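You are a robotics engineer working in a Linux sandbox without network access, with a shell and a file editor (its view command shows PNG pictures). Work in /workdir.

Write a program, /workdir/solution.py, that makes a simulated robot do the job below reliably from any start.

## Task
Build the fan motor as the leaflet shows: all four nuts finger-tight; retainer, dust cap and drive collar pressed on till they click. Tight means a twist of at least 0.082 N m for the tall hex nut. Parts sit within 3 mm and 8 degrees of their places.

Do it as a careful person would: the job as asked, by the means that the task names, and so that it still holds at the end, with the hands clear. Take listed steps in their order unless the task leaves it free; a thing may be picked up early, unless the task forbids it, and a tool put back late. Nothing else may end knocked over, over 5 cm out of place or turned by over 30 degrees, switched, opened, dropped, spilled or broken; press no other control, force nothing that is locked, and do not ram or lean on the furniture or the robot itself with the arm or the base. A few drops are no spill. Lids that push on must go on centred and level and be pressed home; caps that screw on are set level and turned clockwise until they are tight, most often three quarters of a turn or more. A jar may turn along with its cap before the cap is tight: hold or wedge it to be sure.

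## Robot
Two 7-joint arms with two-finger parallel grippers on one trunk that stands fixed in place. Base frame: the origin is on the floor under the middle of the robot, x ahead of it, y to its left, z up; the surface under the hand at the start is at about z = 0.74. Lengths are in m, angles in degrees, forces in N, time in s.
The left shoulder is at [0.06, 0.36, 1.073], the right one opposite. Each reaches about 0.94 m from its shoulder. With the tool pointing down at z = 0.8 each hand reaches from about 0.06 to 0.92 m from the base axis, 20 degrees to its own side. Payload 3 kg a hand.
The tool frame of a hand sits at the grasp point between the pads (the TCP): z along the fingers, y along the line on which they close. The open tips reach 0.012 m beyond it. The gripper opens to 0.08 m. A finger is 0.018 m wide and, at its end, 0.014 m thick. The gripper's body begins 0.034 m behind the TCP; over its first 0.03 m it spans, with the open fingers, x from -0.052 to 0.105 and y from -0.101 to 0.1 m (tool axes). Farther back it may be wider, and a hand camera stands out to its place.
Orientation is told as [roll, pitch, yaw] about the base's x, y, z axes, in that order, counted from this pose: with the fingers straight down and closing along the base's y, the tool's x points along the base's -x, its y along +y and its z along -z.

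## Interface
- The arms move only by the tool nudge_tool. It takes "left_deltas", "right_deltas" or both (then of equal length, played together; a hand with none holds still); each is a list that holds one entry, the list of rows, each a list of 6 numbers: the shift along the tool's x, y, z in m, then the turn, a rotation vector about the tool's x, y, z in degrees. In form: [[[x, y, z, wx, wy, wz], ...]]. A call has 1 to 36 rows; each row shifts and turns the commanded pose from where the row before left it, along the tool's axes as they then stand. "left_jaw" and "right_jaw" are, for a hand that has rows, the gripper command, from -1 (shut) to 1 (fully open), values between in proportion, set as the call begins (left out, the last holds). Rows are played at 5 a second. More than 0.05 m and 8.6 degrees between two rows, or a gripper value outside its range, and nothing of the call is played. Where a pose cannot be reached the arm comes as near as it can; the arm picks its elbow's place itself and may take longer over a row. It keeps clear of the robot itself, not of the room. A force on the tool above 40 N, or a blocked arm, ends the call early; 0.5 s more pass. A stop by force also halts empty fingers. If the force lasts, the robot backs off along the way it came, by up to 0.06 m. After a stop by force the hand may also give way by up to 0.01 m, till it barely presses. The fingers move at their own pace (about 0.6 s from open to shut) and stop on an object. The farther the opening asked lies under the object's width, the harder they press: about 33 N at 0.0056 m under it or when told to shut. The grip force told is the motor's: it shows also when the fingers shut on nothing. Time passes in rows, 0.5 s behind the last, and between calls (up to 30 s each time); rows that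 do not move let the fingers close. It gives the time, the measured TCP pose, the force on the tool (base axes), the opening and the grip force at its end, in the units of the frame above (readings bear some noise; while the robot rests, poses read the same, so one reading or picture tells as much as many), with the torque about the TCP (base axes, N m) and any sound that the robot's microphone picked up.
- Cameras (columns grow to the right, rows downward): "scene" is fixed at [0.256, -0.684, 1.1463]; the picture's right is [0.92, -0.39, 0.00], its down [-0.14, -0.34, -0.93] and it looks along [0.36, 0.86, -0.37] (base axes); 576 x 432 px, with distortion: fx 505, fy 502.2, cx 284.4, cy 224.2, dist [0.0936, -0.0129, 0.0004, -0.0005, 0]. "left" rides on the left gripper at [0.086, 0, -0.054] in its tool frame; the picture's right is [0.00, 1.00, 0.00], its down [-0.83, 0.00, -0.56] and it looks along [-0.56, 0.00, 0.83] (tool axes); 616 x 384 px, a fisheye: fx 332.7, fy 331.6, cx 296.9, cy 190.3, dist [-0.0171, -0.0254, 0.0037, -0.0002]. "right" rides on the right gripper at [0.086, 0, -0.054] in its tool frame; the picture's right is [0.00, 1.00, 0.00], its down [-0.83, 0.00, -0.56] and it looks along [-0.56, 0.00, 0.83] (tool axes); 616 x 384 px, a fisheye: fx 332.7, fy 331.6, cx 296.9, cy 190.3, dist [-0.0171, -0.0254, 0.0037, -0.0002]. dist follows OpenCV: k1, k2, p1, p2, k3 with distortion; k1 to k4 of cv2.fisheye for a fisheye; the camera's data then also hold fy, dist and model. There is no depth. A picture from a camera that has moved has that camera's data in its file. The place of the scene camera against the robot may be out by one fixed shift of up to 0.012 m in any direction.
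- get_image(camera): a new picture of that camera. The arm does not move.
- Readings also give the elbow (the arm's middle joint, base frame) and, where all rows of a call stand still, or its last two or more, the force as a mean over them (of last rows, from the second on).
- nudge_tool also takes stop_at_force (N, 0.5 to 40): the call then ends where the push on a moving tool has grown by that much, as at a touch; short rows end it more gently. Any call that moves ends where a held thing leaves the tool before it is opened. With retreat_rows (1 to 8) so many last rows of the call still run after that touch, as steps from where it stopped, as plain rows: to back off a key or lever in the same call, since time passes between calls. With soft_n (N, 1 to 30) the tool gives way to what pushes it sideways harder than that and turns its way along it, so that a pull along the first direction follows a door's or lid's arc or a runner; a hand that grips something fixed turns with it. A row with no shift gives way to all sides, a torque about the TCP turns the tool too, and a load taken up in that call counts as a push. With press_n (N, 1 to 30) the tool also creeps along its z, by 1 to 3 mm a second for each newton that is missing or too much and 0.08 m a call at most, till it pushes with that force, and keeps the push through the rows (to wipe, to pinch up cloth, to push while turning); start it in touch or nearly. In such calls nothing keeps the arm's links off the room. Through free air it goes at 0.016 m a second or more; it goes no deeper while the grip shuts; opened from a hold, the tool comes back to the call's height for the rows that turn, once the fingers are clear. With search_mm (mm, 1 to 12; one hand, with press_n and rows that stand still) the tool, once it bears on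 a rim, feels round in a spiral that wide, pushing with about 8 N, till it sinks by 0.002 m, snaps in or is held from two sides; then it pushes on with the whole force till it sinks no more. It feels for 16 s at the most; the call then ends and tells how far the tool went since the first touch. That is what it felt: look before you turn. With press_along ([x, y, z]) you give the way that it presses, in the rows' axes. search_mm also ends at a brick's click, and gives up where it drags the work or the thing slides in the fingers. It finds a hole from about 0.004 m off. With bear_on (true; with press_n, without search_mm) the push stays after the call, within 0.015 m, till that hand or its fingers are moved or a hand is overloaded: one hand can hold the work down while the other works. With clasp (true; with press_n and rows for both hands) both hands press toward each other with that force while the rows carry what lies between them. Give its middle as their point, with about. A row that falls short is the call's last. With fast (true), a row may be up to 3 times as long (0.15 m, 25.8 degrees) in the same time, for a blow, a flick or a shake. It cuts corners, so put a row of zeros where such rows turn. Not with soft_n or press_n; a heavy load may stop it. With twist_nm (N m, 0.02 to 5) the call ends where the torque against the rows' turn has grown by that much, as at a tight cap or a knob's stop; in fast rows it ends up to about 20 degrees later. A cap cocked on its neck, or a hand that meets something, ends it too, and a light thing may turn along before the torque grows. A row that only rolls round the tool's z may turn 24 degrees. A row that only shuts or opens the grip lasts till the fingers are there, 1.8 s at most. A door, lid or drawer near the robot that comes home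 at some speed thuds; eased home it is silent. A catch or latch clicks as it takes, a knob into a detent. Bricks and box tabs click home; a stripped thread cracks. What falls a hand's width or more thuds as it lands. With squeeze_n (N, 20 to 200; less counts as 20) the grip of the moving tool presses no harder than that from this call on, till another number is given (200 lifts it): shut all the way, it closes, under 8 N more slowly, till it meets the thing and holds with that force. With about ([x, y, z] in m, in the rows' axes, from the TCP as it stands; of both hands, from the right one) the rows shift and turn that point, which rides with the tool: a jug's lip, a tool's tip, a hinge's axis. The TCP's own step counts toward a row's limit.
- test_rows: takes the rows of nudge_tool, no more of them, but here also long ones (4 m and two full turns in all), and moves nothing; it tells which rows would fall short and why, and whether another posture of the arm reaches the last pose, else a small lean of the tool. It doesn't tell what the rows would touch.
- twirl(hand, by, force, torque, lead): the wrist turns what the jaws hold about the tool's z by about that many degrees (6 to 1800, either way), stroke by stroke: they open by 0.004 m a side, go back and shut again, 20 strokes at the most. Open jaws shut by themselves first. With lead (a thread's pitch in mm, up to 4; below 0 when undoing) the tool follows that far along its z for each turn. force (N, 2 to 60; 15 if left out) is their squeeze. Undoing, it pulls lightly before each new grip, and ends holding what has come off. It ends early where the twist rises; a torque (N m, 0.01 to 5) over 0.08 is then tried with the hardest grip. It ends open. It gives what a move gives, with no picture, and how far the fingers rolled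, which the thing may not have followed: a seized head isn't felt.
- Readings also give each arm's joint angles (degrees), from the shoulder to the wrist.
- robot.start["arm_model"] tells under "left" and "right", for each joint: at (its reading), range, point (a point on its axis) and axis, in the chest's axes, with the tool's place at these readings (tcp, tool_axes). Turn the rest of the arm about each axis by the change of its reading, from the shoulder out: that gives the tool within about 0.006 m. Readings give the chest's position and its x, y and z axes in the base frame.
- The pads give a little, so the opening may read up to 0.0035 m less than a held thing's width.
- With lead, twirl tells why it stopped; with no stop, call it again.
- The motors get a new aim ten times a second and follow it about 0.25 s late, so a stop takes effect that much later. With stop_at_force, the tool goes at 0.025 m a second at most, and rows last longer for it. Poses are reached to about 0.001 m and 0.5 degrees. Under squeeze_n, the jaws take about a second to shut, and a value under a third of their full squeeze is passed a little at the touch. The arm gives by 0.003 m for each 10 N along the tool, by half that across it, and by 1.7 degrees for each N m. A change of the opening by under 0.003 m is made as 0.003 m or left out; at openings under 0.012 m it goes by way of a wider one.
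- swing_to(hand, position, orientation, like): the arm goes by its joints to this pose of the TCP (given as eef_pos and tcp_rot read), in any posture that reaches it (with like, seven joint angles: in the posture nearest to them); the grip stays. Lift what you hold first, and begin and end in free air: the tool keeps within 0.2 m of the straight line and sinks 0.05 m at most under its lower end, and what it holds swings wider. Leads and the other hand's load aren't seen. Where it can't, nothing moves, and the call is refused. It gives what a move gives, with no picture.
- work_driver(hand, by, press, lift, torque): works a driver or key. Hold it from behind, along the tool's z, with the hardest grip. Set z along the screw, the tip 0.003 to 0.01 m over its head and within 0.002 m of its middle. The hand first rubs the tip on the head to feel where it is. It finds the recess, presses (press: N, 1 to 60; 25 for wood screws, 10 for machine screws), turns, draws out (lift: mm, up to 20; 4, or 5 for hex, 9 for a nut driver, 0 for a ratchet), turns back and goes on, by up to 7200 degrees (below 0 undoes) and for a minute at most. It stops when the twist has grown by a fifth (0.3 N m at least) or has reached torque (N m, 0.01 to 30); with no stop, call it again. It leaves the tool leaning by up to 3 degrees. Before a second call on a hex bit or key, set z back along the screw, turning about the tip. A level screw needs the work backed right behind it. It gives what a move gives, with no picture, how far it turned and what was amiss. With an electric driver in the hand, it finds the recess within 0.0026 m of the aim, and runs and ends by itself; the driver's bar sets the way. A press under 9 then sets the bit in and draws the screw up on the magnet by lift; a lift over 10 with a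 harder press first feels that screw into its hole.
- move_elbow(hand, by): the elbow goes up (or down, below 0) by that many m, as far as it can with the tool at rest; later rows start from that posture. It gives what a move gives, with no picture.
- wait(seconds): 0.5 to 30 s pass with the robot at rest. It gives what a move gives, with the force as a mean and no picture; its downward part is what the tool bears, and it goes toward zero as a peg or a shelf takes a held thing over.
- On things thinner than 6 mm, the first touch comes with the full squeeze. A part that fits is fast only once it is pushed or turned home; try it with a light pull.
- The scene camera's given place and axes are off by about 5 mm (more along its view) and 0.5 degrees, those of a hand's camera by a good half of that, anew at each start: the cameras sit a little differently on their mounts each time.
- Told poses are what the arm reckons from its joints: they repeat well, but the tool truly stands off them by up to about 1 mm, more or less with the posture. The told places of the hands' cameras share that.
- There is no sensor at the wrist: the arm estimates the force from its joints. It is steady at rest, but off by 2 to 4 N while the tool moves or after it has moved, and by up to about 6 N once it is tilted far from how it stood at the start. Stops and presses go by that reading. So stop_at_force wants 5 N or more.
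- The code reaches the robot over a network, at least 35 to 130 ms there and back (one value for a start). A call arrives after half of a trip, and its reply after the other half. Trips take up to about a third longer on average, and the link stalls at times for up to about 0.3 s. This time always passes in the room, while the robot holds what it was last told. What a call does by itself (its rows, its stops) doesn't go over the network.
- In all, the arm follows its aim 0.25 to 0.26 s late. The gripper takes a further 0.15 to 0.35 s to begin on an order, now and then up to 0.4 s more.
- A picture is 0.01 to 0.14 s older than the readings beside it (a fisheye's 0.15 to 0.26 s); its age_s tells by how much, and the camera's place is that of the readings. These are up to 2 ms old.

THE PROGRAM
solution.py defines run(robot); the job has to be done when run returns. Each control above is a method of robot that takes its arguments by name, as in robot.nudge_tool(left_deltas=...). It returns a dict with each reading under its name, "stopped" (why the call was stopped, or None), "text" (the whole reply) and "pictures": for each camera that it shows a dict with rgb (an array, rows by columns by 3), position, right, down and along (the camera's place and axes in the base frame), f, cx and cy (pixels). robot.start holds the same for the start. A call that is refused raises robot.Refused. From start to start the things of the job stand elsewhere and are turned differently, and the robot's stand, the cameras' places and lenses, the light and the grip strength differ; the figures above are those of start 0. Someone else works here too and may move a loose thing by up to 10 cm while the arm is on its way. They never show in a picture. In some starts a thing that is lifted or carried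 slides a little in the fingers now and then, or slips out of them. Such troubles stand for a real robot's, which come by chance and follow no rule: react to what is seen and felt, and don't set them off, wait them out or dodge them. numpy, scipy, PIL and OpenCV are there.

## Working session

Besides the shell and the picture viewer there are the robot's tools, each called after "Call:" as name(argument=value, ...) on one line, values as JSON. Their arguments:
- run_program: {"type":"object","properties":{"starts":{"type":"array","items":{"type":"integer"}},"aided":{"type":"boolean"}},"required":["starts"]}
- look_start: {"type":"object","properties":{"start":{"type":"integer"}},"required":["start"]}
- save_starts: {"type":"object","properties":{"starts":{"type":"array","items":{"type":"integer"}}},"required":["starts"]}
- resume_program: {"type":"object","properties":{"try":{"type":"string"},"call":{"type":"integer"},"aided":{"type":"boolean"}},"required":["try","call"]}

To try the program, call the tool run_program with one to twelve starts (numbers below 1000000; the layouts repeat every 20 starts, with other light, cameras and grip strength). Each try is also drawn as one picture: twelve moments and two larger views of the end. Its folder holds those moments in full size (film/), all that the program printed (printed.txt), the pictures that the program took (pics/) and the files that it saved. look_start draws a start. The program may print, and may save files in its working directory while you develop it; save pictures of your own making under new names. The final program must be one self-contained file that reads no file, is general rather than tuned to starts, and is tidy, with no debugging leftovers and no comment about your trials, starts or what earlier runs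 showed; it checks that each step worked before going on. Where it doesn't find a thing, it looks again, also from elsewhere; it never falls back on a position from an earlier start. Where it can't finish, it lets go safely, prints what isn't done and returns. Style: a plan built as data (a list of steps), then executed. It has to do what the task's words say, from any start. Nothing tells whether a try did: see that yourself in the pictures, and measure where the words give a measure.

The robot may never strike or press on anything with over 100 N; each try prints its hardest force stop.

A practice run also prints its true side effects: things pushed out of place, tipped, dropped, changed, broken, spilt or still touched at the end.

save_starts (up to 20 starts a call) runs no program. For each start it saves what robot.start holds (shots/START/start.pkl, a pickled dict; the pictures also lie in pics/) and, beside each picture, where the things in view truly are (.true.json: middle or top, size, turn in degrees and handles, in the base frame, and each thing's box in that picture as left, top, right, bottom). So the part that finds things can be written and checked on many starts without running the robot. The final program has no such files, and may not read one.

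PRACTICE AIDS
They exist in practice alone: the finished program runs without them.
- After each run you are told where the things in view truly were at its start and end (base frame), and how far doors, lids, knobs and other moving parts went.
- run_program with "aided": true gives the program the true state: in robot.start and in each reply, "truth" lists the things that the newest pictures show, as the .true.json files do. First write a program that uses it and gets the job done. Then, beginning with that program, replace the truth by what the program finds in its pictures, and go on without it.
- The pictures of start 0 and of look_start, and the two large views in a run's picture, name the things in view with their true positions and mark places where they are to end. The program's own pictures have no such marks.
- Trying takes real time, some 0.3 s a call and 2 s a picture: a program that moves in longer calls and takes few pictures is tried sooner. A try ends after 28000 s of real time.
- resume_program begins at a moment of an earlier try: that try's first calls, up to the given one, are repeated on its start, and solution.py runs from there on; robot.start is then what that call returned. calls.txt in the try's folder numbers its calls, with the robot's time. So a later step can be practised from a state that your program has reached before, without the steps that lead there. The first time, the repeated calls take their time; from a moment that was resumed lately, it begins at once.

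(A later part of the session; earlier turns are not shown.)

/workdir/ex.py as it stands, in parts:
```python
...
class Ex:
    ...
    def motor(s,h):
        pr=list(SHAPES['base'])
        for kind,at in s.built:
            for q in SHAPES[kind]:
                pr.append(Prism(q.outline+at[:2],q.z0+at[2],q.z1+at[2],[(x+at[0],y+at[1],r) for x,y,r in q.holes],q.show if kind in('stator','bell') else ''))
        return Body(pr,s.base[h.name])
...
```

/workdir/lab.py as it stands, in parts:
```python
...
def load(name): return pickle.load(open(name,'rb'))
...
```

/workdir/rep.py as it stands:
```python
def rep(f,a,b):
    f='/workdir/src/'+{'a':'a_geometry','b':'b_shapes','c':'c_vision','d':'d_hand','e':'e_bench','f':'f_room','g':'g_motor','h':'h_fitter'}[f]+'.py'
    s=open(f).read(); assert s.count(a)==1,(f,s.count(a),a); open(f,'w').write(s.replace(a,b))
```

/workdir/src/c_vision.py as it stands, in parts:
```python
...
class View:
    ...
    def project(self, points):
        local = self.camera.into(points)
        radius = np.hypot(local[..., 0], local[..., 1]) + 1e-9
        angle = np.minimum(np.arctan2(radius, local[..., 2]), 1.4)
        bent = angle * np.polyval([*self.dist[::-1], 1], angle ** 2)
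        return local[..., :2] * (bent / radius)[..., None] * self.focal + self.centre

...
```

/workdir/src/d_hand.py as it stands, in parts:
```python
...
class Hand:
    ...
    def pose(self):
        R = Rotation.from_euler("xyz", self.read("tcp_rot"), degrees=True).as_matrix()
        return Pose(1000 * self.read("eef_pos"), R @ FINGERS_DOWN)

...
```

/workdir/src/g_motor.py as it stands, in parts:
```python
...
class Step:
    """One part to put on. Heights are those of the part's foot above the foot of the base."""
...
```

```bash
cd /workdir; ls runs/013_start0/pics | grep png | tr '\n' ' '; ls runs/027_start0/pics | grep png | tail -12 | tr '\n' ' '; cat > t8.py <<'E'
from lab import *
v,b,o=load('runs/027_start0/vw/286_find.pkl')
m=np.round(v.project(b[0].pose.p)).astype(int)
ims=[]
import re
def crop(im):
    c=im[m[1]-60:m[1]+60,m[0]-60:m[0]+60]; return cv2.resize((255*(c/255.)**.7).astype(np.uint8),(720,720),interpolation=cv2.INTER_CUBIC)[::-1,::-1]
cv2.imwrite('x.png',np.hstack([crop(v.rgb[:,:,::-1]),crop(cv2.imread(sys.argv[1]))]))
E
grep -n "get_image" runs/013_start0/calls.txt | tr '\n' ' '
```

```text
106_left.png 109_left.png 113_left.png 117_left.png 119_left.png 127_left.png 144_left.png 146_left.png 151_left.png 155_left.png 157_left.png 163_left.png 188_left.png 190_left.png 192_left.png 195_left.png 197_left.png 202_left.png 206_left.png 208_left.png 212_left.png 218_left.png 227_left.png 229_left.png 234_left.png 243_left.png 245_left.png 250_left.png 256_left.png 298_left.png 294_left.png 298_left.png 301_left.png 306_left.png 318_left.png 326_left.png 331_left.png 337_left.png 340_left.png 344_left.png 356_left.png 364_left.png 3:3 6.4 s get_image 6:6 9.3 s get_image 9:9 13.2 s get_image 11:11 16.5 s get_image 15:15 22.4 s get_image 27:27 40.9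 s get_image 29:29 44.2 s get_image 33:33 48.5 s get_image 36:36 52.4 s get_image 38:38 56.0 s get_image 41:41 60.3 s get_image 51:51 76.5 s get_image 54:54 85.8 s get_image 58:58 90.1 s get_image 61:61 94.0 s get_image 63:63 97.9 s get_image 68:68 105.1 s get_image 84:84 133.0 s get_image 86:86 136.3 s get_image 90:90 140.6 s get_image 93:93 144.4 s get_image 95:95 148.1 s get_image 102:102 156.9 s get_image 116:116 182.8 s get_image 118:118 185.9 s get_image 123:123 191.6 s get_image 126:126 195.5 s get_image 128:128 198.3 s get_image 133:133 204.7 s get_image 155:155 244.1 s get_image 157:157 245.8 s get_image 159:159 249.4 s get_image 161:161 255.0 s get_image 163:163 259.5 s get_image 168:168 265.2 s get_image 171:171 269.1 s get_image 173:173 273.4 s get_image 177:177 277.9 s get_image 182:182 284.0 s get_image 190:190 299.4 s get_image 192:192 302.5 s get_image 197:197 308.2 s get_image 205:205 319.5 s get_image 207:207 322.4 s get_image 212:212 328.4 s get_image 217:217 334.4 s get_image 256:256 402.6 s get_image 
```

```bash
cd /workdir; python3 - <<'E'
import cv2,numpy as np
ims=[]
for f in ['runs/013_start0/pics/202_left.png','runs/013_start0/pics/206_left.png','runs/013_start0/pics/197_left.png','runs/013_start0/pics/195_left.png']:
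    ims.append(cv2.imread(f)[::-1,::-1][::2,::2])
cv2.imwrite('x.png',np.hstack(ims))
E
cat > t8.py <<'E'
from lab import *
V=load('runs/013_start0/views.pkl'); print(type(V),len(V), V[0] if not hasattr(V[0],'rgb') else '')
E
python3 t8.py | cut -c1-300; grep -n "placed\|pick " runs/013_start0/log.txt | cut -c1-100
```

```text
<class 'list'> 16 ('retainer placed', <lab.View object at 0x7fa020ddcec0>, [<lab.Body object at 0x7fa02109e710>])
13:placed retainer 0.82 [ 0.28  0.09 10.94] r[-0.69  1.03 -0.  ]
20:pick stator 0.72 [478.89 180.12 748.11] r[  0.02   0.07 -27.31] in hand [ 0.02 -0.24 12.99]
52:placed stator 0.87 [ 0.54  0.12 15.41] r[-0.22  0.39 -0.  ]
60:pick rotor 0.75 [741.94 181.89 748.26] r[-0.03 -0.06  0.  ] in hand [-0.17 -0.31 96.94]
103:placed rotor 0.79 [-0.04 -0.22  5.47] r[ 0.01 -0.69 -0.  ]
115:pick washer 0.7 [496.93 400.04 755.04] r[-0.   -0.02  0.  ] in hand [ 0.09  0.54 10.96]
144:placed washer 0.68 [-0.18 -0.05 40.62] r[-0.01 -0.75 -0.  ]
152:pick spacer 0.76 [641.51 198.96 748.38] r[ 0.    0.01 -0.  ] in hand [-2.11 -1.4  16.84]
231:placed spacer 0.36 [-0.04 -0.53 42.61] r[ 1.03 -0.25  0.  ]
```

View /workdir/runs/013_start0/o.png

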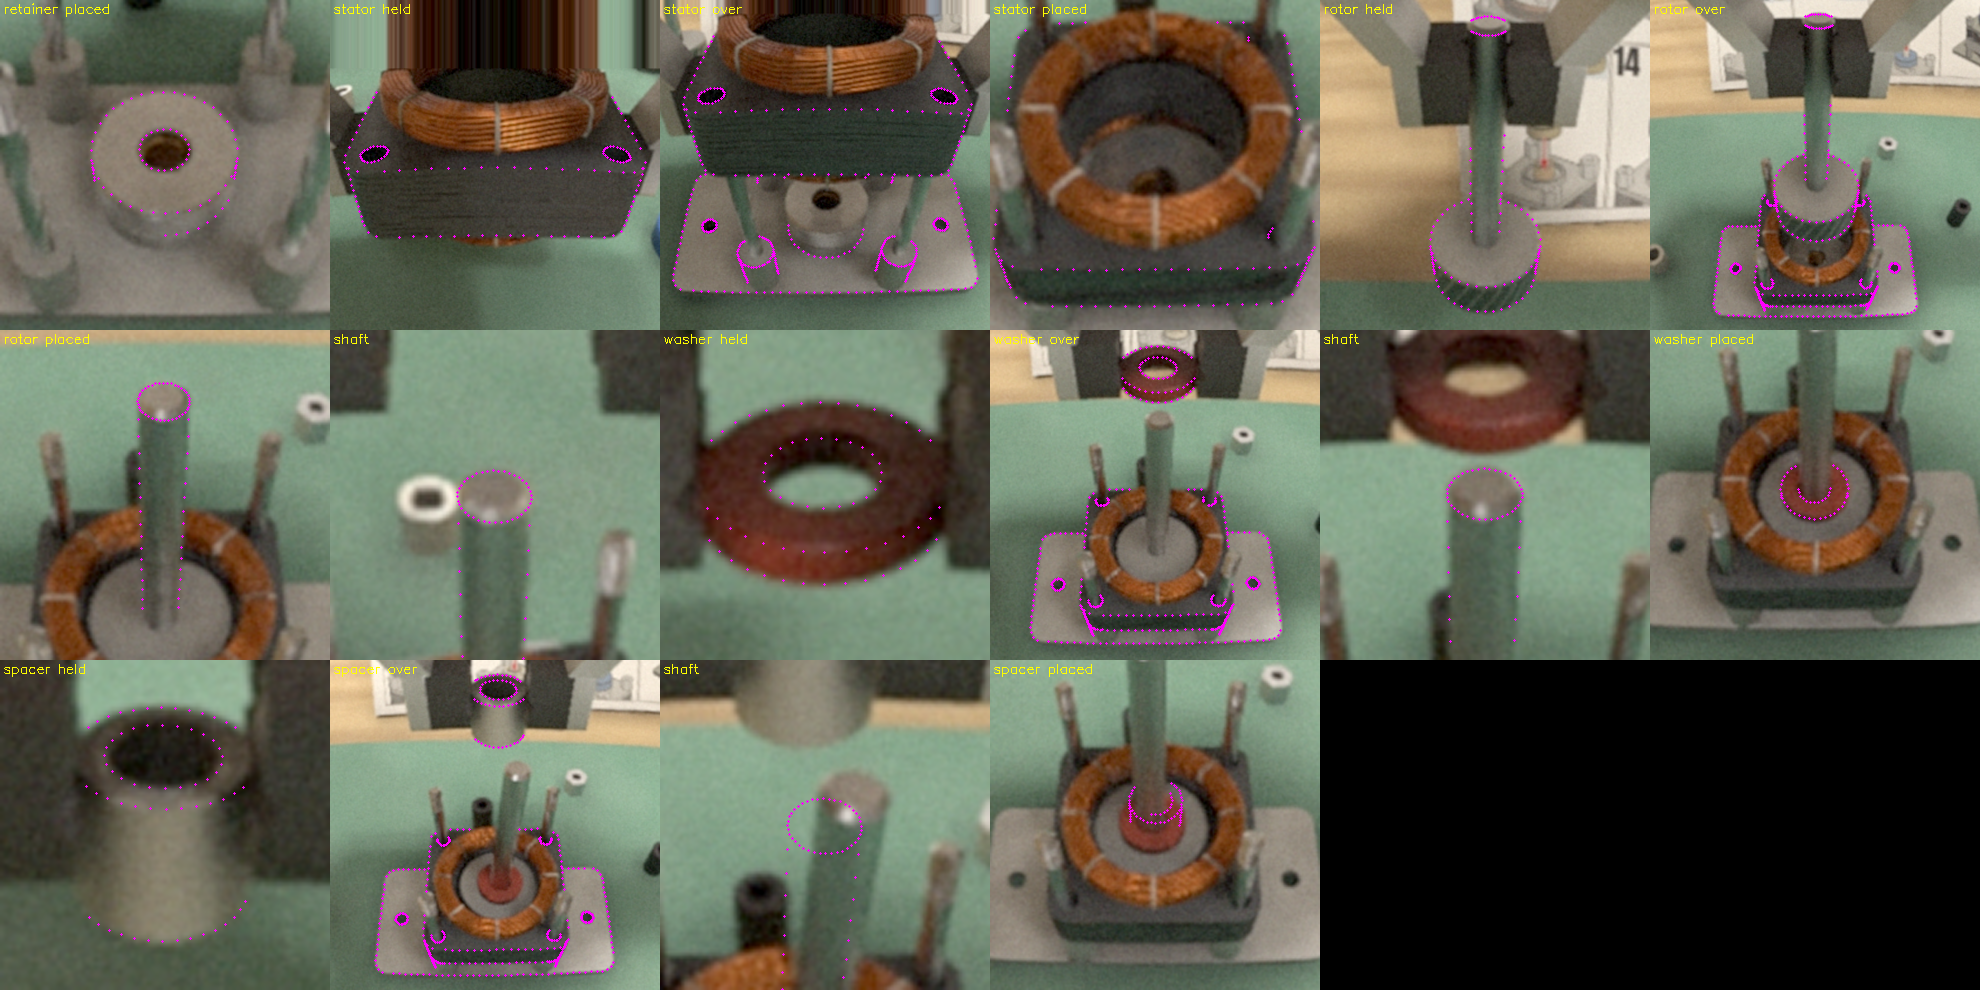

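```bash
cd /workdir; cat > t8.py <<'E'
from lab import *
V=load('runs/013_start0/views.pkl')
v0=[v for t,v,b in V if t=='washer placed'][0]; b0=[b for t,v,b in V if t=='washer placed'][0]
V=load('runs/015_start0/views.pkl')
v1=[v for t,v,b in V if t=='spacer placed'][0]; b1=[b for t,v,b in V if t=='spacer placed'][0]
v,b,o=load('runs/027_start0/vw/286_find.pkl');v2,b2,o=load('runs/027_start0/vw/322_find.pkl')
def crop(v,b):
    m=np.round(v.project(b[0].pose.p)).astype(int);c=v.rgb[m[1]-50:m[1]+50,m[0]-50:m[0]+50,::-1]; return cv2.resize((255*(c/255.)**.7).astype(np.uint8),(450,450),interpolation=cv2.INTER_CUBIC)[::-1,::-1]
cv2.imwrite('x.png',np.hstack([crop(v0,b0),crop(v,b),crop(v1,b1),crop(v2,b2)]))
E
python3 t8.py
```

```text
(no output)
```

View /workdir/x.png

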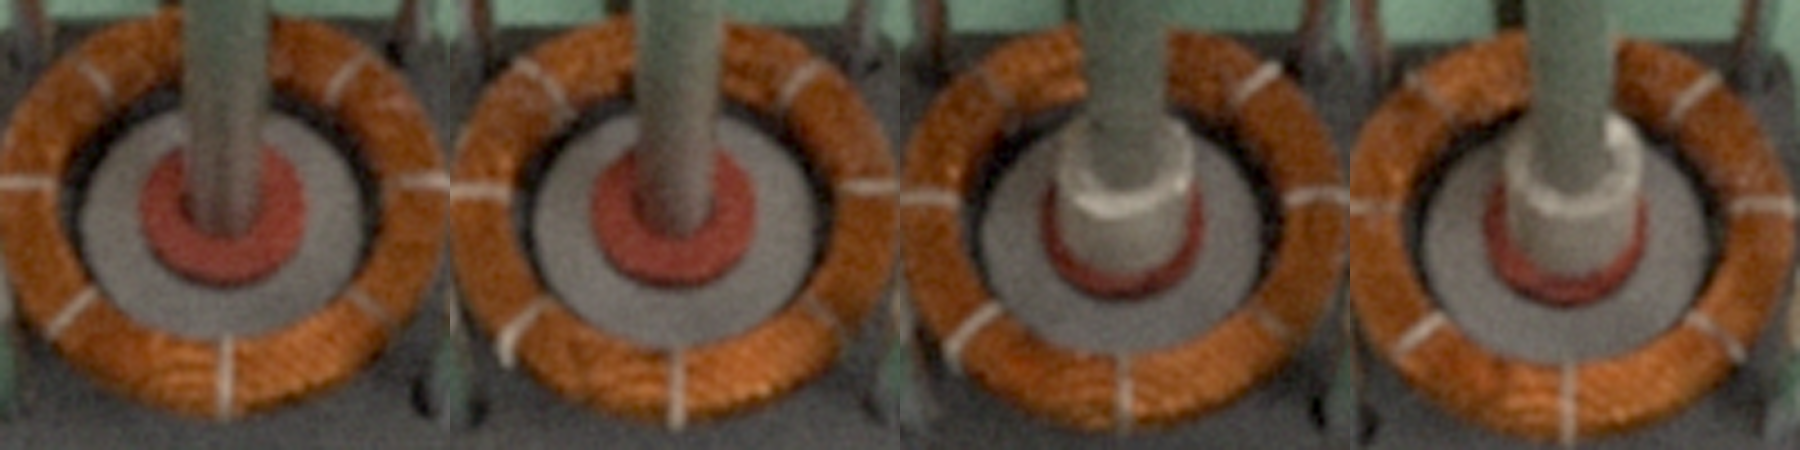

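```bash
cd /workdir; python3 -c "
import cv2,numpy as np
a=cv2.imread('runs/015_start0/film.png')[600:]; b=cv2.imread('runs/013_start0/film.png')[600:]
cv2.imwrite('x.png',cv2.resize(np.vstack([a,b]),None,fx=1.3,fy=1.3,interpolation=cv2.INTER_CUBIC))"
```

```text
(no output)
```

View /workdir/x.png

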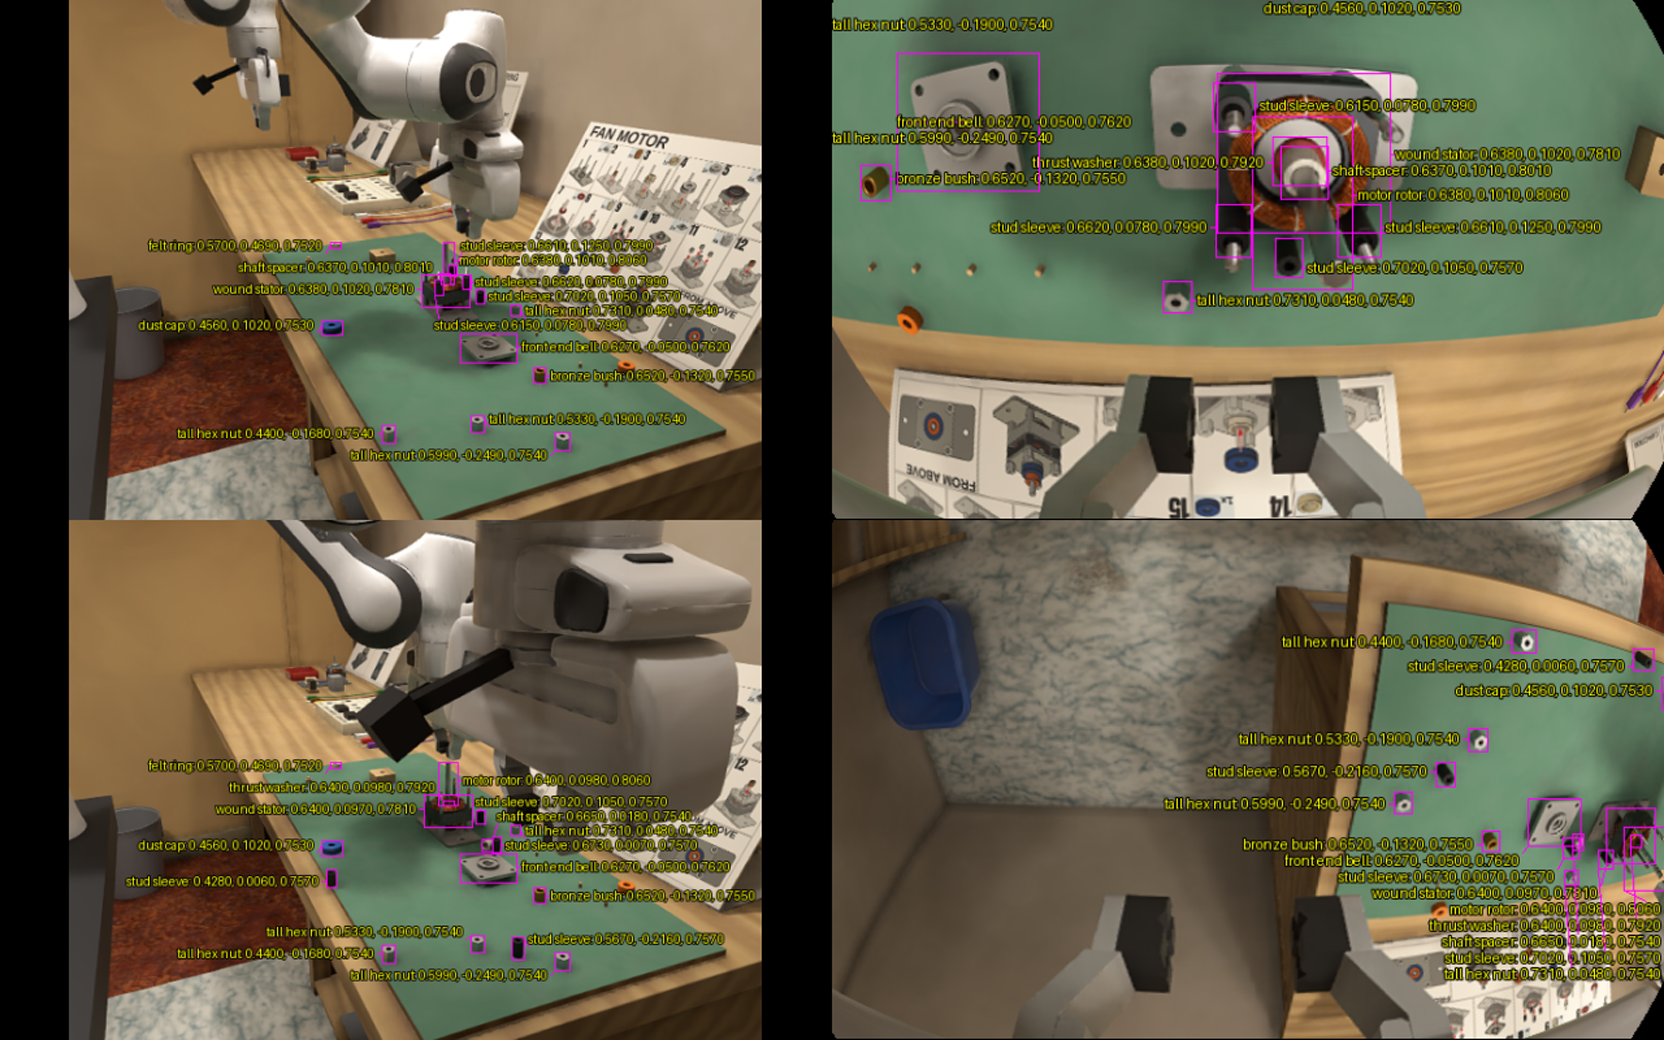

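```bash
cd /workdir; python3 - <<'E'
from rep import rep
rep('g','Step("washer", 40.5,','Step("washer", 42.1,')
rep('g','Step("spacer", 44.3,','Step("spacer", 45.8,')
rep('h','''        top = step.seat + gap + max(prism.z1 for prism in KINDS[step.name].prisms)
''','''        top = max(step.seat + gap + max(prism.z1 for prism in KINDS[step.name].prisms), self.motor.top - 42)
''')
rep('h','if gap > 1.5 or step.finish','if gap > 1.8 or step.finish')
rep('h','if gap is None or gap > 1.5:','if gap is None or gap > 2.2:')
E
head -3 runs/027_start0/calls.txt; tail -2 runs/027_start0/calls.txt; grep -n "^CK" runs/027_start0/log.txt; sed -n 283,287p runs/027_start0/calls.txt; echo /workdir/runs/027_start0/ck6.pkl > resume.txt
```

```text
1 3.0 s nudge_tool
2 4.3 s nudge_tool
3 5.9 s nudge_tool
327 497.5 s nudge_tool
328 498.8 s nudge_tool
2:CK 0 0
40:CK 1 118
79:CK 2 145
125:CK 3 178
168:CK 4 209
223:CK 5 249
273:CK 6 285
283 430.4 s nudge_tool
284 431.4 s nudge_tool
285 433.9 s nudge_tool
286 434.0 s get_image
287 434.2 s test_rows
```

Call:
resume_program(try="027_start0", call=285)

```text
start 0: the program ran to its end; ended at 3425 s after 1877 calls; force stops 0; side effects: none; picture: runs/028_start0/film.png
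truly, at the start (base frame, m): bronze bush middle [0.531, 0.106, 0.755], turned -109.0 degrees; felt ring middle [0.57, 0.469, 0.752], turned 71.0 degrees; bronze bush middle [0.652, -0.132, 0.755], turned -32.0 degrees; felt ring middle [0.536, 0.0, 0.752], turned -35.0 degrees; wound stator middle [0.479, 0.18, 0.765], turned 153.0 degrees; motor rotor middle [0.742, 0.182, 0.801], turned 45.0 degrees; thrust washer middle [0.497, 0.4, 0.757], turned -90.0 degrees; shaft spacer middle [0.642, 0.199, 0.755], turned -176.0 degrees; front end bell middle [0.627, -0.05, 0.762], turned -90.0 degrees; stud sleeve middle [0.673, 0.007, 0.757], turned -103.0 degrees; stud sleeve middle [0.428, 0.006, 0.757], turned -77.0 degrees; stud sleeve middle [0.567, -0.216, 0.757], turned 98.0 degrees; stud sleeve middle [0.702, 0.105, 0.757], turned -39.0 degrees; bush retainer middle [0.585, 0.312, 0.753], turned 135.0 degrees; tall hex nut middle [0.599, -0.249, 0.754], turned -146.0 degrees; tall hex nut middle [0.533, -0.19, 0.754], turned 160.0 degrees
truly, at the end (base frame, m): felt ring middle [0.572, 0.472, 0.752], turned 71.0 degrees; bronze bush middle [0.655, -0.129, 0.755], turned -32.0 degrees; wound stator middle [0.627, 0.085, 0.781], turned -166.0 degrees; motor rotor middle [0.627, 0.085, 0.806], turned 60.0 degrees; thrust washer middle [0.627, 0.085, 0.792], turned -83.0 degrees; shaft spacer middle [0.627, 0.084, 0.801], turned -111.0 degrees; front end bell middle [0.627, 0.085, 0.815], turned -76.0 degrees; stud sleeve middle [0.61, 0.057, 0.799], turned -80.0 degrees; stud sleeve middle [0.654, 0.068, 0.799], turned 19.0 degrees; stud sleeve middle [0.599, 0.102, 0.799], turned 105.0 degrees; stud sleeve middle [0.643, 0.113, 0.799], turned -46.0 degrees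; tall hex nut middle [0.599, 0.102, 0.821], turned 89.0 degrees; tall hex nut middle [0.61, 0.057, 0.82], turned -147.0 degrees; tall hex nut middle [0.655, 0.068, 0.82], turned 63.0 degrees; tall hex nut middle [0.644, 0.113, 0.82], turned 39.0 degrees; dust cap middle [0.459, 0.105, 0.753], turned -107.0 degrees
Stopped: the motor is no longer where it was. Not done: nut, bush, felt ring, cap, collar.
```

```bash
cd /workdir; grep -v '^ #\|^   \[ov' runs/028_start0/log.txt | cut -c1-150 | grep -v "^motor\|^hover\|^down\|^load.*True" | head -150
```

```text
STEP spacer 285 433.9 119.2
CK 6 0
CHOICE spacer [641.62 198.87 754.42] 0 left [-50.   0.] True 0.0
shaft 0.88 [ -0.85  -0.28 111.1 ]
peck 111.1 [0 0] [ 0.47 -0.12 -3.  ] [ 0.  -2.5  0.3]
lowered [-0.48 -0.5   1.  ] [ 0.  -1.5 -0.8] None
find spacer 0.78 [-0.43 -0.31 45.17] 0.5
STEP sleeve 312 473.7 119.2
CK 7 311
CHOICE sleeve [701.95 104.82 757.47] 0 left [40. 20.] False -1.6
PUT [681.5  199.5  757.64] 0 [40. 20.]
CHOICE sleeve [672.43   7.13 757.88] 0 left [-30.   0.] True 0.0
load sleeve 0.23 slid 0.48 swung -0.0 [ 0.58 -0.13 20.72] opening 0.0 False
REFIND 0.97 [ 8.94 -0.02 10.14] r[ -30.62 -136.45   12.47]
LOST 0.0
inventory Counter() bell 627,-50,759 /0 0.66; cap 455,102,753 /0 0.73; felt ring 569,469,753 /0 0.84; collar 763,-156,753 /0 0.76; sleeve 682,199,758 
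CHOICE sleeve [681.71 199.41 757.63] 0 left [20.  0.] True 0.0
peck 75.6 [0 0] [ 0.26  0.25 -4.5 ] [ 0.4 -0.4  0.2]
lowered [-0.04  0.35 -0.8 ] [ 0.9 -1.  -0.7] None
find sleeve 0.86 [23.33 23.51 40.64] 0.3
STEP sleeve 426 636.1 599.4
CK 8 425
CHOICE sleeve [695.64 -67.92 757.64] 0 right [0. 0.] True 0.0
peck 75.6 [0 0] [-0.22  0.06 -3.39] [ 1.  -0.2 -0.5]
lowered [ 0.08 -0.04  0.21] [ 0.6 -1.2  0.8] None
find sleeve 0.81 [-23.23 -22.99  43.07] 0.5
STEP sleeve 460 642.2 687.4
CK 9 459
CHOICE sleeve [427.41   5.66 757.64] 0 right [0. 0.] True 0.0
peck 75.6 [0 0] [-0.23 -0.01 -3.4 ] [ 0.6 -1.1  2.5]
lowered [0.48 0.08 5.4 ] [-1.1 -1.   2.2] stopped in row 7 (right hand): the force on the tool changed by as much as was asked; the commanded pose now
PUT [581.5   19.5  757.64] 0 [90.  0.]
CHOICE sleeve [581.5   19.5  757.64] 0 right [10.  0.] True 0.0
peck 75.6 [0 0] [ 0.44  0.01 -4.1 ] [ 1.3 -1.7  2.5]
lowered [ 0.14 -0.09 -0.7 ] [ 2.3 -2.3  1.2] None
find sleeve 0.78 [ 23.24 -22.84  41.25] 0.2
STEP sleeve 522 642.2 778.6
CK 10 521
CHOICE sleeve [ 567.36 -215.95  757.64] 0 right [0. 0.] True 0.0
peck 75.6 [0 0] [ 0.08  0.04 -3.98] [ 0.5 -1.3  2. ]
lowered [-0.12  0.24  0.52] [ 1.6 -0.2  1.4] None
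find sleeve 0.7 [-23.06  23.53  42.3 ] 0.3
STEP bell 551 642.2 821.1
CK 11 550
CHOICE bell [626.94 -50.12 758.75] 0 right [0. 0.] True 0.0
shaft 0.86 [ -0.71  -0.08 111.1 ]
peck 111.1 [0 0] [ 0.05 -0.25 -4.55] [ 2.8 -0.9  1.1]
peck 75.6 [0 0] [ 0.12  0.41 -3.14] [ 1.8 -2.4 -1. ]
lowered [0.22 0.11 1.36] [ 1.2 -1.9  1.8] None
find bell 0.91 [-0.01 -0.01 60.26] 0.2
STEP nut 584 642.2 870.2
CK 12 583
CHOICE nut [730.1   48.21 754.24] 0 right [ 10. -10.] False 4.8
PUT [601.5   -0.5  754.24] 0 [45. -9.]
CHOICE nut [601.5   -0.5  754.24] 0 right [74.  0.] True 0.0
peck 75.6 [0 0] [0.47 1.06 0.58] [ 0.6 -2.7  8.9]
peck 75.6 [0.7 0. ] [ 0.28 -0.79 -4.32] [-0.1 -2.2  0.4]
lowered [ 0.29 -0.66  5.78] [ 0.4 -1.2  2.2] stopped in row 4 (right hand): the force on the tool changed by as much as was asked; the commanded pose 
find nut 0.59 [23.14 23.22 67.3 ] 77.6
NUT 1.8 -2.1 7
stroke 62 11.5 11.5 [-0.1 -1.6  6. ] 0.02 32.6 False
find nut 0.49 [23.29 23.25 66.95] 76.6
find nut 1.0 [23.37 23.27 69.85] 75.9
NUT 4.35 -0.4 10
find nut 0.54 [23.5  23.1  65.73] 76.1
NUT 0.23 -0.6 -4
stroke 61 11.5 11.5 [ 2.6 -2.2 16.4] -0.02 32.7 False
find nut 0.62 [23.52 23.18 65.39] 75.8
NUT -0.11 -0.4 -6
stroke 60 11.5 11.5 [-0.1 -2.7 14.7] -0.14 33.2 False
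find nut 0.55 [23.62 23.13 65.36] 75.9
NUT -0.14 -0.6 -7
stroke 61 11.5 11.5 [-1.4 -2.3 17.3] 0.03 33.2 False
find nut 0.53 [23.63 23.09 65.08] 74.2
NUT -0.42 1.2 -9
stroke 59 11.5 11.5 [ 0.6 -2.1 15.9] 0.08 32.9 False
find nut 0.62 [23.63 23.13 65.26] 74.1
NUT -0.24 1.3 -7
stroke 59 11.5 11.5 [ 1.1 -0.1 13.1] 0.04 32.9 False
find nut 0.64 [23.65 23.1  65.24] 75.2
NUT -0.26 0.1 -7
stroke 60 11.5 11.5 [ 0.6 -2.6 15.7] 0.12 33.0 False
find nut 0.56 [23.48 23.15 64.8 ] 74.9
NUT -0.7 0.4 -11
stroke 60 11.5 11.5 [-0.5 -2.9 16. ] 0.14 31.9 False
find nut 0.58 [23.49 23.13 64.69] 75.0
NUT -0.81 0.3 -12
stroke 60 11.5 11.5 [-0.1 -0.5 16.2] -0.05 33.0 False
find nut 0.99 [22.92 23.37 67.57] 75.1
NUT 2.07 0.2 9
find nut 0.96 [23.43 23.31 66.35] 74.9
NUT 0.85 -0.2 0
stroke 60 11.5 11.5 [ 2.3 -2.3 15. ] 0.01 33.0 False
find nut 0.94 [23.36 23.32 66.27] 74.7
NUT 0.77 0.5 0
stroke 60 11.5 11.5 [ 3.6 -2.4 16.7] 0.15 33.3 False
find nut 0.96 [23.71 23.24 66.11] 74.1
NUT 0.61 1.2 -1
stroke 59 11.5 11.5 [-0.4 -1.4 15.9] 0.06 33.3 False
find nut 0.99 [23.65 23.39 65.8 ] 75.3
NUT 0.3 0.2 -3
stroke 60 11.5 11.5 [ 2.1 -0.7 17.1] 0.01 33.3 False
find nut 0.96 [23.22 23.48 65.8 ] 76.1
NUT 0.3 -0.2 -3
stroke 60 11.5 11.5 [ 3.8 -2.7 15.2] 0.14 33.6 False
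find nut 1.0 [23.44 23.39 65.62] 76.1
NUT 0.12 -0.4 -5
stroke 60 11.5 11.5 [ 0.9 -3.2 18.4] 0.0 32.6 False
find nut 1.0 [23.71 23.22 65.78] 76.2
NUT 0.28 -0.3 -3
stroke 60 11.5 11.5 [ 1.8 -0.8 16.4] 0.06 33.2 False
find nut 0.95 [23.65 23.24 65.51] 76.0
NUT 0.01 -0.0 -5
stroke 60 11.5 11.5 [ 2.4 -2.7 13.4] 0.02 32.7 False
find nut 0.95 [23.52 23.35 65.23] 78.4
NUT -0.27 -2.5 -7
stroke 63 11.5 12.6 [ 4.3 -2.3 15.2] 0.37 33.1 True
find nut 0.91 [23.28 23.04 64.97] 49.7
STEP nut 1088 642.2 1654.2
CK 13 1087
CHOICE nut [ 533.29 -189.95  754.24] 0 right [8. 0.] True 0.0
peck 75.6 [0 0] [-0.72 -0.23 -5.01] [ 0.3 -3.1  0.8]
lowered [-0.69 -0.24  5.09] [ 0.8 -2.1  1.7] stopped in row 6 (right hand): the force on the tool changed by as much as was asked; the commanded pose 
find nut 0.49 [-23.16 -23.24  67.39] 72.1
find nut 0.98 [-23.22 -23.21  70.28] 73.1
NUT 4.78 1.0 10
stroke 59 11.5 11.5 [ 1.9 -0.8  5.7] 0.06 33.4 False
find nut 0.53 [-23.35 -23.3   67.55] 75.3
NUT 2.05 -1.5 9
find nut 0.57 [-23.27 -23.38  66.24] 73.4
NUT 0.74 0.7 0
stroke 59 11.5 11.5 [ 0.5 -0.5 15. ] -0.06 33.2 False
find nut 0.57 [-23.17 -23.36  66.13] 74.4
NUT 0.63 -0.0 -1
stroke 60 11.5 11.5 [ 0.7 -1.6 15.6] 0.01 32.4 False
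find nut 0.56 [-23.16 -23.35  66.14] 73.7
NUT 0.64 0.6 -1
stroke 59 11.5 11.5 [ 0.  -1.6 16.3] -0.05 33.0 False
find nut 0.58 [-23.13 -23.29  65.83] 73.2
NUT 0.33 1.1 -3
stroke 59 11.5 11.5 [ 1.6 -2.  14.9] 0.03 33.5 False
find nut 0.47 [-23.07 -23.32  65.8 ] 72.4
find nut 0.91 [-23.12 -23.29  68.56] 73.7
NUT 3.06 0.4 10
find nut 0.91 [-23.3  -23.35  67.5 ] 73.7
NUT 2.0 0.5 8
find nut 0.93 [-23.12 -23.03  66.03] 74.3
NUT 0.53 0.5 -2
stroke 60 11.2 11.2 [-0.5 -2.2 18.6] 0.07 32.8 False
find nut 0.93 [-23.2  -23.1   66.07] 75.0
```

```bash
cd /workdir; grep -v '^ #\|^   \[ov' runs/028_start0/log.txt | cut -c1-130 | grep -v "^motor\|^hover\|^down\|^load.*True" | awk '/^CK 14/{f=1} f' | grep -v "^find nut 0.[89]\|^find nut 1.0" | grep -v "^stroke.*11.[25] 11.[25].*False" | head -120; echo; tail -32 runs/028_start0/log.txt | cut -c1-200
```

```text
CK 14 1405
CHOICE nut [ 439.75 -168.25  754.24] 0 right [-4.  0.] True 0.0
peck 75.6 [0 0] [ 0.17 -0.1  -5.1 ] [ 1.8 -0.4  1.6]
lowered [ 0.17 -0.1   5.  ] [ 1.1 -1.1  3.4] stopped in row 6 (right hand): the force on the tool changed by as much as was asked;
find nut 0.5 [ 23.36 -22.98  67.26] -11.3
NUT 1.76 -3.5 7
find nut 0.52 [ 23.19 -23.07  67.02] -16.1
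NUT 1.52 1.2 5
find nut 0.53 [ 23.24 -22.98  66.29] -14.0
NUT 0.79 -0.7 0
find nut 0.56 [ 23.23 -23.2   65.98] -18.3
NUT 0.48 3.9 -2
find nut 0.59 [ 23.26 -22.89  66.  ] -11.1
NUT 0.5 -3.3 -2
find nut 0.63 [ 23.27 -22.87  65.69] -10.5
NUT 0.19 -4.1 -4
find nut 0.48 [ 23.25 -23.05  65.71] -14.5
NUT 3.2 -0.5 10
NUT 1.93 -0.5 8
NUT 0.72 0.3 0
NUT 0.74 -0.8 0
NUT 0.64 -1.2 -1
NUT 0.58 -1.5 -1
NUT 0.21 -0.3 -4
NUT 0.25 -0.0 -4
NUT -0.02 -0.6 -6
NUT 0.03 -0.6 -5
NUT -0.28 -0.1 -8
stroke 60 11.5 12.3 [ 2.1 -1.6 14.4] 0.25 32.7 True
STEP nut 1818 642.2 2858.8
CK 15 1817
CHOICE nut [ 598.96 -248.82  754.24] 0 right [5. 0.] True 0.0
CHOICE nut [ 600.67 -246.7   754.24] 0 right [3. 0.] True 0.0
peck 75.6 [0 0] [-0.17 -0.05 -4.4 ] [ 2.3 -0.9  2.9]
lowered [-0.27 -0.25  4.6 ] [ 1.7 -0.9  2.8] stopped in row 7 (right hand): the force on the tool changed by as much as was asked;
find nut 0.53 [-23.28  23.33  67.04] -195.9
NUT 1.54 1.7 5
find nut 0.48 [-23.21  23.33  66.95] -194.2
NUT 4.49 0.1 10
find nut 0.63 [-23.23  23.4   65.37] -196.9
NUT -0.13 3.1 -6
find nut 0.57 [-23.19  23.36  65.34] -193.5
NUT -0.16 -0.9 -7
find nut 0.62 [-23.18  23.54  65.03] -195.7
NUT -0.47 1.7 -9
find nut 0.63 [-23.2   23.31  65.27] -194.4
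NUT -0.23 0.6 -7
find nut 0.57 [-23.2   23.29  65.07] -193.7
NUT -0.43 0.0 -9
find nut 0.58 [-23.21  23.45  64.88] -195.7
NUT -0.62 2.4 -10
find nut 0.58 [-23.09  23.46  64.77] -195.9
NUT -0.73 2.6 -11
find nut 0.6 [-23.1   23.32  64.76] -192.7
NUT -0.74 -0.4 -11
NUT 1.84 0.2 7
NUT 1.06 0.9 1
NUT 0.95 0.2 1
NUT 0.71 1.3 0

   [ov05]
 #2136 r  [620.8, 125.6, 830.6] [0.0, 0.1, 166.4] F [3.1, -2.3, 1.9] Mz -0.1 o 21.3 0.0  
 #2137 r  [619.9, 126.1, 830.6] [0.0, 0.1, 166.4] F [3.0, -0.4, 0.8] Mz -0.06 o 21.3 0.0  
NUT 0.71 1.3 0
 #2138 r  [619.9, 126.1, 830.6] [0.0, 0.1, 166.4] F [3.1, -0.5, 0.8] Mz -0.05 o 11.5 33.1 {'right_jaw': -1.0} 
 #2139 r  [619.9, 126.1, 830.6] [0.0, 0.1, 166.4] F [1.9, -1.5, 4.6] Mz -0.06 o 11.5 33.5  
 #2140 r  [619.9, 126.1, 830.6] [-0.1, 0.2, 166.4] F [2.0, -0.8, 8.9] Mz -0.07 o 11.5 32.7  
 #2141 r  [619.9, 126.1, 830.6] [-0.1, 0.2, 166.4] F [0.5, -2.1, 12.5] Mz -0.06 o 11.5 32.9  
 #2142 r  [619.9, 126.1, 830.6] [-0.2, 0.3, 166.4] F [1.6, -2.7, 13.8] Mz -0.07 o 11.5 33.0  
 #2143 r  [619.9, 126.1, 830.6] [-0.3, 0.4, 166.4] F [2.9, -0.8, 14.6] Mz -0.07 o 11.5 33.1  
 #2144 r  [619.9, 126.1, 830.6] [-0.3, 0.4, 166.4] F [2.1, -1.5, 16.5] Mz -0.07 o 11.5 33.2  
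 #2145 r  [620.0, 126.2, 830.5] [-0.2, 0.4, 159.0] F [0.2, -2.6, 16.5] Mz 0.01 o 11.5 33.1  
 #2146 r  [620.0, 126.1, 830.3] [-0.5, 0.3, 151.5] F [2.1, -2.0, 18.5] Mz -0.07 o 11.5 33.5  
 #2147 r  [620.0, 126.2, 830.2] [-0.3, 0.2, 144.4] F [0.2, -2.3, 18.5] Mz -0.01 o 11.5 32.9  
 #2148 r  [620.1, 126.3, 830.0] [-0.5, 0.1, 136.8] F [0.2, -2.9, 17.3] Mz 0.0 o 11.5 33.1  
 #2149 r  [620.1, 126.4, 829.9] [-0.4, 0.1, 129.4] F [0.4, -2.0, 16.9] Mz -0.1 o 11.5 33.3  
 #2150 r  [620.1, 126.4, 829.7] [-0.5, 0.0, 122.2] F [-0.1, -1.9, 15.9] Mz -0.2 o 11.5 33.2  
 #2151 r  [620.1, 126.4, 829.6] [-0.3, 0.1, 115.3] F [-0.8, -1.4, 15.4] Mz -0.07 o 11.5 33.6  
 #2152 r  [620.1, 126.3, 829.5] [-0.4, -0.2, 107.8] F [1.4, -1.9, 14.9] Mz -0.05 o 11.5 32.8  
stroke 59 11.5 11.5 [ 1.4 -1.9 14.9] -0.05 32.8 False
 #2153 r  [620.0, 126.2, 829.6] [0.0, -0.1, 107.8] F [1.9, -1.5, 1.3] Mz -0.06 o 11.5 32.9  
 #2154 r  [620.1, 126.2, 830.5] [0.0, -0.1, 107.8] F [0.8, -0.3, 2.0] Mz 0.05 o 21.3 0.1 {'right_jaw': -0.47} 
 #2155 r  [620.9, 125.4, 830.2] [0.3, -0.1, -11.9] F [0.8, -1.2, 1.0] Mz 0.09 o 21.3 0.1  
motor 0.18 [644.75 104.79 748.24] 2.83
motor 0.24 [644.12  92.48 748.24] 3.06
   [ov05]
 #2157 l  [399.8, 469.7, 1003.7] [0.2, 0.2, 0.1] F [-1.2, 0.8, -0.6] Mz -0.1 o 18.5 0.0  
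 #2158 l  [399.8, 469.7, 1003.7] [0.2, 0.2, 0.1] F [-1.2, 0.9, -0.5] Mz -0.09 o 18.5 0.0  
 #2159 r  [620.4, 124.8, 884.6] [0.3, -0.1, -11.9] F [1.4, -2.0, 0.9] Mz -0.01 o 21.3 0.1  
 #2160 r  [402.1, -471.4, 998.9] [0.2, -0.1, 0.1] F [2.2, 0.1, -0.3] Mz 0.03 o 21.3 0.1  
 #2161 r  [402.1, -471.3, 999.0] [0.0, -0.1, 0.0] F [2.2, 0.8, 0.0] Mz 0.01 o 21.3 0.0  
 #2162 r  [399.8, -470.1, 1003.0] [0.0, -0.1, 0.0] F [0.9, -0.9, 0.0] Mz -0.03 o 21.3 0.0  
```

```bash
cd /workdir; awk '/^CHOICE sleeve \[672/{f=1} f{print; n++} n>22{exit}' runs/028_start0/log.txt | cut -c1-220; grep -n "^CK 1[2-9]" runs/028_start0/log.txt
```

```text
CHOICE sleeve [672.43   7.13 757.88] 0 left [-30.   0.] True 0.0
 #337 l  [683.4, 201.1, 853.3] [0.2, 19.9, 40.4] F [-1.3, 0.5, -1.8] Mz -0.27 o 23.8 0.0  
 #338 l  [672.8, 6.9, 853.2] [0.3, 0.1, -30.2] F [0.3, -1.2, 0.0] Mz -0.14 o 26.9 0.0 {'left_jaw': -0.35} 
 #339 l  [672.7, 6.8, 823.7] [0.2, 0.0, -30.1] F [0.3, -1.7, 0.9] Mz 0.01 o 26.9 0.0  
hover 0.76 [ 0.2   0.18 -0.  ] [-0.   -0.    4.39]
   [ov00]
 #341 l  [672.7, 7.2, 819.0] [0.2, 0.0, -30.0] F [1.1, -1.0, 0.7] Mz -0.1 o 26.9 0.0  
 #342 l  [672.8, 7.6, 769.2] [0.2, 0.0, -30.1] F [-1.8, -2.2, 0.4] Mz -0.11 o 26.9 0.0 {'stop_at_force': 9} 
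 #343 l  [672.9, 7.5, 769.2] [0.2, 0.0, -30.0] F [-2.1, -2.6, 0.4] Mz -0.11 o 26.9 0.0  
down 0.41 [ 0.22  0.17 -0.  ] [ 0.11 -0.37 20.72]
 #345 l  [672.9, 7.5, 769.2] [0.2, 0.0, -30.0] F [-2.0, -2.5, 0.4] Mz -0.11 o 0.0 25.5 {'left_jaw': -1.0} 
 #346 l  [672.8, 7.7, 809.2] [0.2, 0.0, -30.0] F [-1.5, -1.5, -1.5] Mz -0.35 o 0.0 25.8  
load sleeve 0.23 slid 0.48 swung -0.0 [ 0.58 -0.13 20.72] opening 0.0 False
   [ov00]
REFIND 0.97 [ 8.94 -0.02 10.14] r[ -30.62 -136.45   12.47]
   [ov00]
LOST 0.0
 #348 l  [672.6, 7.8, 866.9] [0.2, 0.0, -30.0] F [-1.5, -2.0, -0.9] Mz -0.23 o 0.0 25.7  
 #349 l  [517.2, 99.3, 900.4] [0.0, 20.0, 0.3] F [0.6, -0.6, -1.3] Mz -0.26 o 19.9 0.0 {'left_jaw': -0.5} 
 #350 l  [517.4, 99.2, 900.5] [0.1, 20.2, 0.1] F [0.6, -0.8, -1.2] Mz -0.29 o 19.9 0.1  
 #352 l  [628.2, 99.7, 899.8] [0.2, 10.3, 0.0] F [-2.1, 0.3, 0.6] Mz -0.29 o 19.9 0.1 {'left_jaw': -0.5} 
 #353 l  [627.9, 99.7, 899.8] [0.1, 10.1, 0.0] F [-1.8, 0.5, 0.5] Mz -0.32 o 19.9 0.0  
 #355 l  [717.9, 99.1, 900.0] [0.2, 0.1, -0.1] F [-1.6, -1.8, 0.0] Mz -0.16 o 19.9 0.1 {'left_jaw': -0.5} 
377:CK 12 583
973:CK 13 1087
1356:CK 14 1405
1847:CK 15 1817
```

```bash
cd /workdir; python3 - <<'E'
import re,numpy as np
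last=None;n=None
for l in open('runs/028_start0/log.txt'):
    if l.startswith(' #'): n=l.split()[0]
    if l.startswith('STEP'): print(l.strip())
    if l.startswith('motor'):
        v=np.array([float(x) for x in re.findall(r'-?\d+\.?\d*',l)])
        if last is None or np.abs(v-last)[[1,2,4]].max()>0.6: print(n,l.strip())
        last=v
E
python3 - <<'E'
import re
for l in open('/workdir/runs/028_start0/log.txt'):
    if l.startswith(' #'):
        F=[float(x) for x in re.search(r'F \[(.*?)\]',l).group(1).split(',')]
        if max(abs(F[0]),abs(F[1]))>5.5: print(l[:150].rstrip())
E
```

```text
STEP spacer 285 433.9 119.2
#300 motor 0.8 [637.31 100.2  748.23] 0.39
STEP sleeve 312 473.7 119.2
STEP sleeve 426 636.1 599.4
STEP sleeve 460 642.2 687.4
STEP sleeve 522 642.2 778.6
STEP bell 551 642.2 821.1
STEP nut 584 642.2 870.2
#863 motor 0.75 [640.5  101.24 748.23] -0.3
#1087 motor 0.72 [641.21 104.46 748.23] -0.87
STEP nut 1088 642.2 1654.2
#1161 motor 0.7 [641.7  103.98 748.24] -0.63
#1274 motor 0.68 [641.7  103.2  748.24] -0.25
#1296 motor 0.7 [641.73 102.29 748.23] 0.14
STEP nut 1406 642.2 2188.4
#1589 motor 0.61 [644.7  103.13 748.23] 0.42
#1611 motor 0.63 [645.99 102.7  748.23] 1.08
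#1817 motor 0.73 [646.89 103.4  748.24] 0.7
STEP nut 1818 642.2 2858.8
#1839 motor 0.87 [647.67 103.55 748.24] 0.8
#1897 motor 0.62 [646.41 104.33 748.24] 0.6
#2090 motor 0.66 [644.64 104.21 748.24] 2.11
#2155 motor 0.18 [644.75 104.79 748.24] 2.83
#2155 motor 0.24 [644.12  92.48 748.24] 3.06
 #892 r  [663.4, 125.0, 831.8] [-0.1, 0.1, 74.9] F [5.6, -0.7, 0.7] Mz -0.01 o 11.5 32.7 {'right_jaw': -1.0}
 #899 r  [663.4, 125.0, 831.6] [-0.6, -0.6, 67.9] F [6.1, 0.7, 16.1] Mz 0.09 o 11.5 32.8
 #970 r  [663.0, 126.0, 830.2] [-0.1, -0.9, 38.1] F [5.8, -0.6, 17.1] Mz 0.01 o 11.5 33.2
 #985 r  [662.8, 126.0, 830.5] [-0.3, -0.4, 76.4] F [-0.6, -6.1, 14.6] Mz 0.01 o 11.5 33.3
 #1074 r  [663.4, 126.5, 830.2] [0.0, -0.1, 78.3] F [0.4, -6.0, 10.0] Mz 0.03 o 11.5 33.1
 #1076 r  [663.3, 126.5, 830.2] [-0.2, -0.3, 78.2] F [1.5, -5.8, 15.1] Mz 0.03 o 11.5 32.8
 #1392 r  [618.7, 79.1, 832.0] [-0.2, -0.2, 76.9] F [-2.1, -5.9, 10.4] Mz 0.12 o 11.2 32.9
 #1396 r  [618.7, 79.1, 832.0] [-0.3, -0.4, 76.9] F [-1.9, -6.5, 18.2] Mz 0.14 o 11.2 33.1
 #1947 r  [621.9, 127.1, 832.4] [0.0, 0.1, 163.9] F [-2.2, -6.0, 9.8] Mz 0.13 o 11.5 33.0
```

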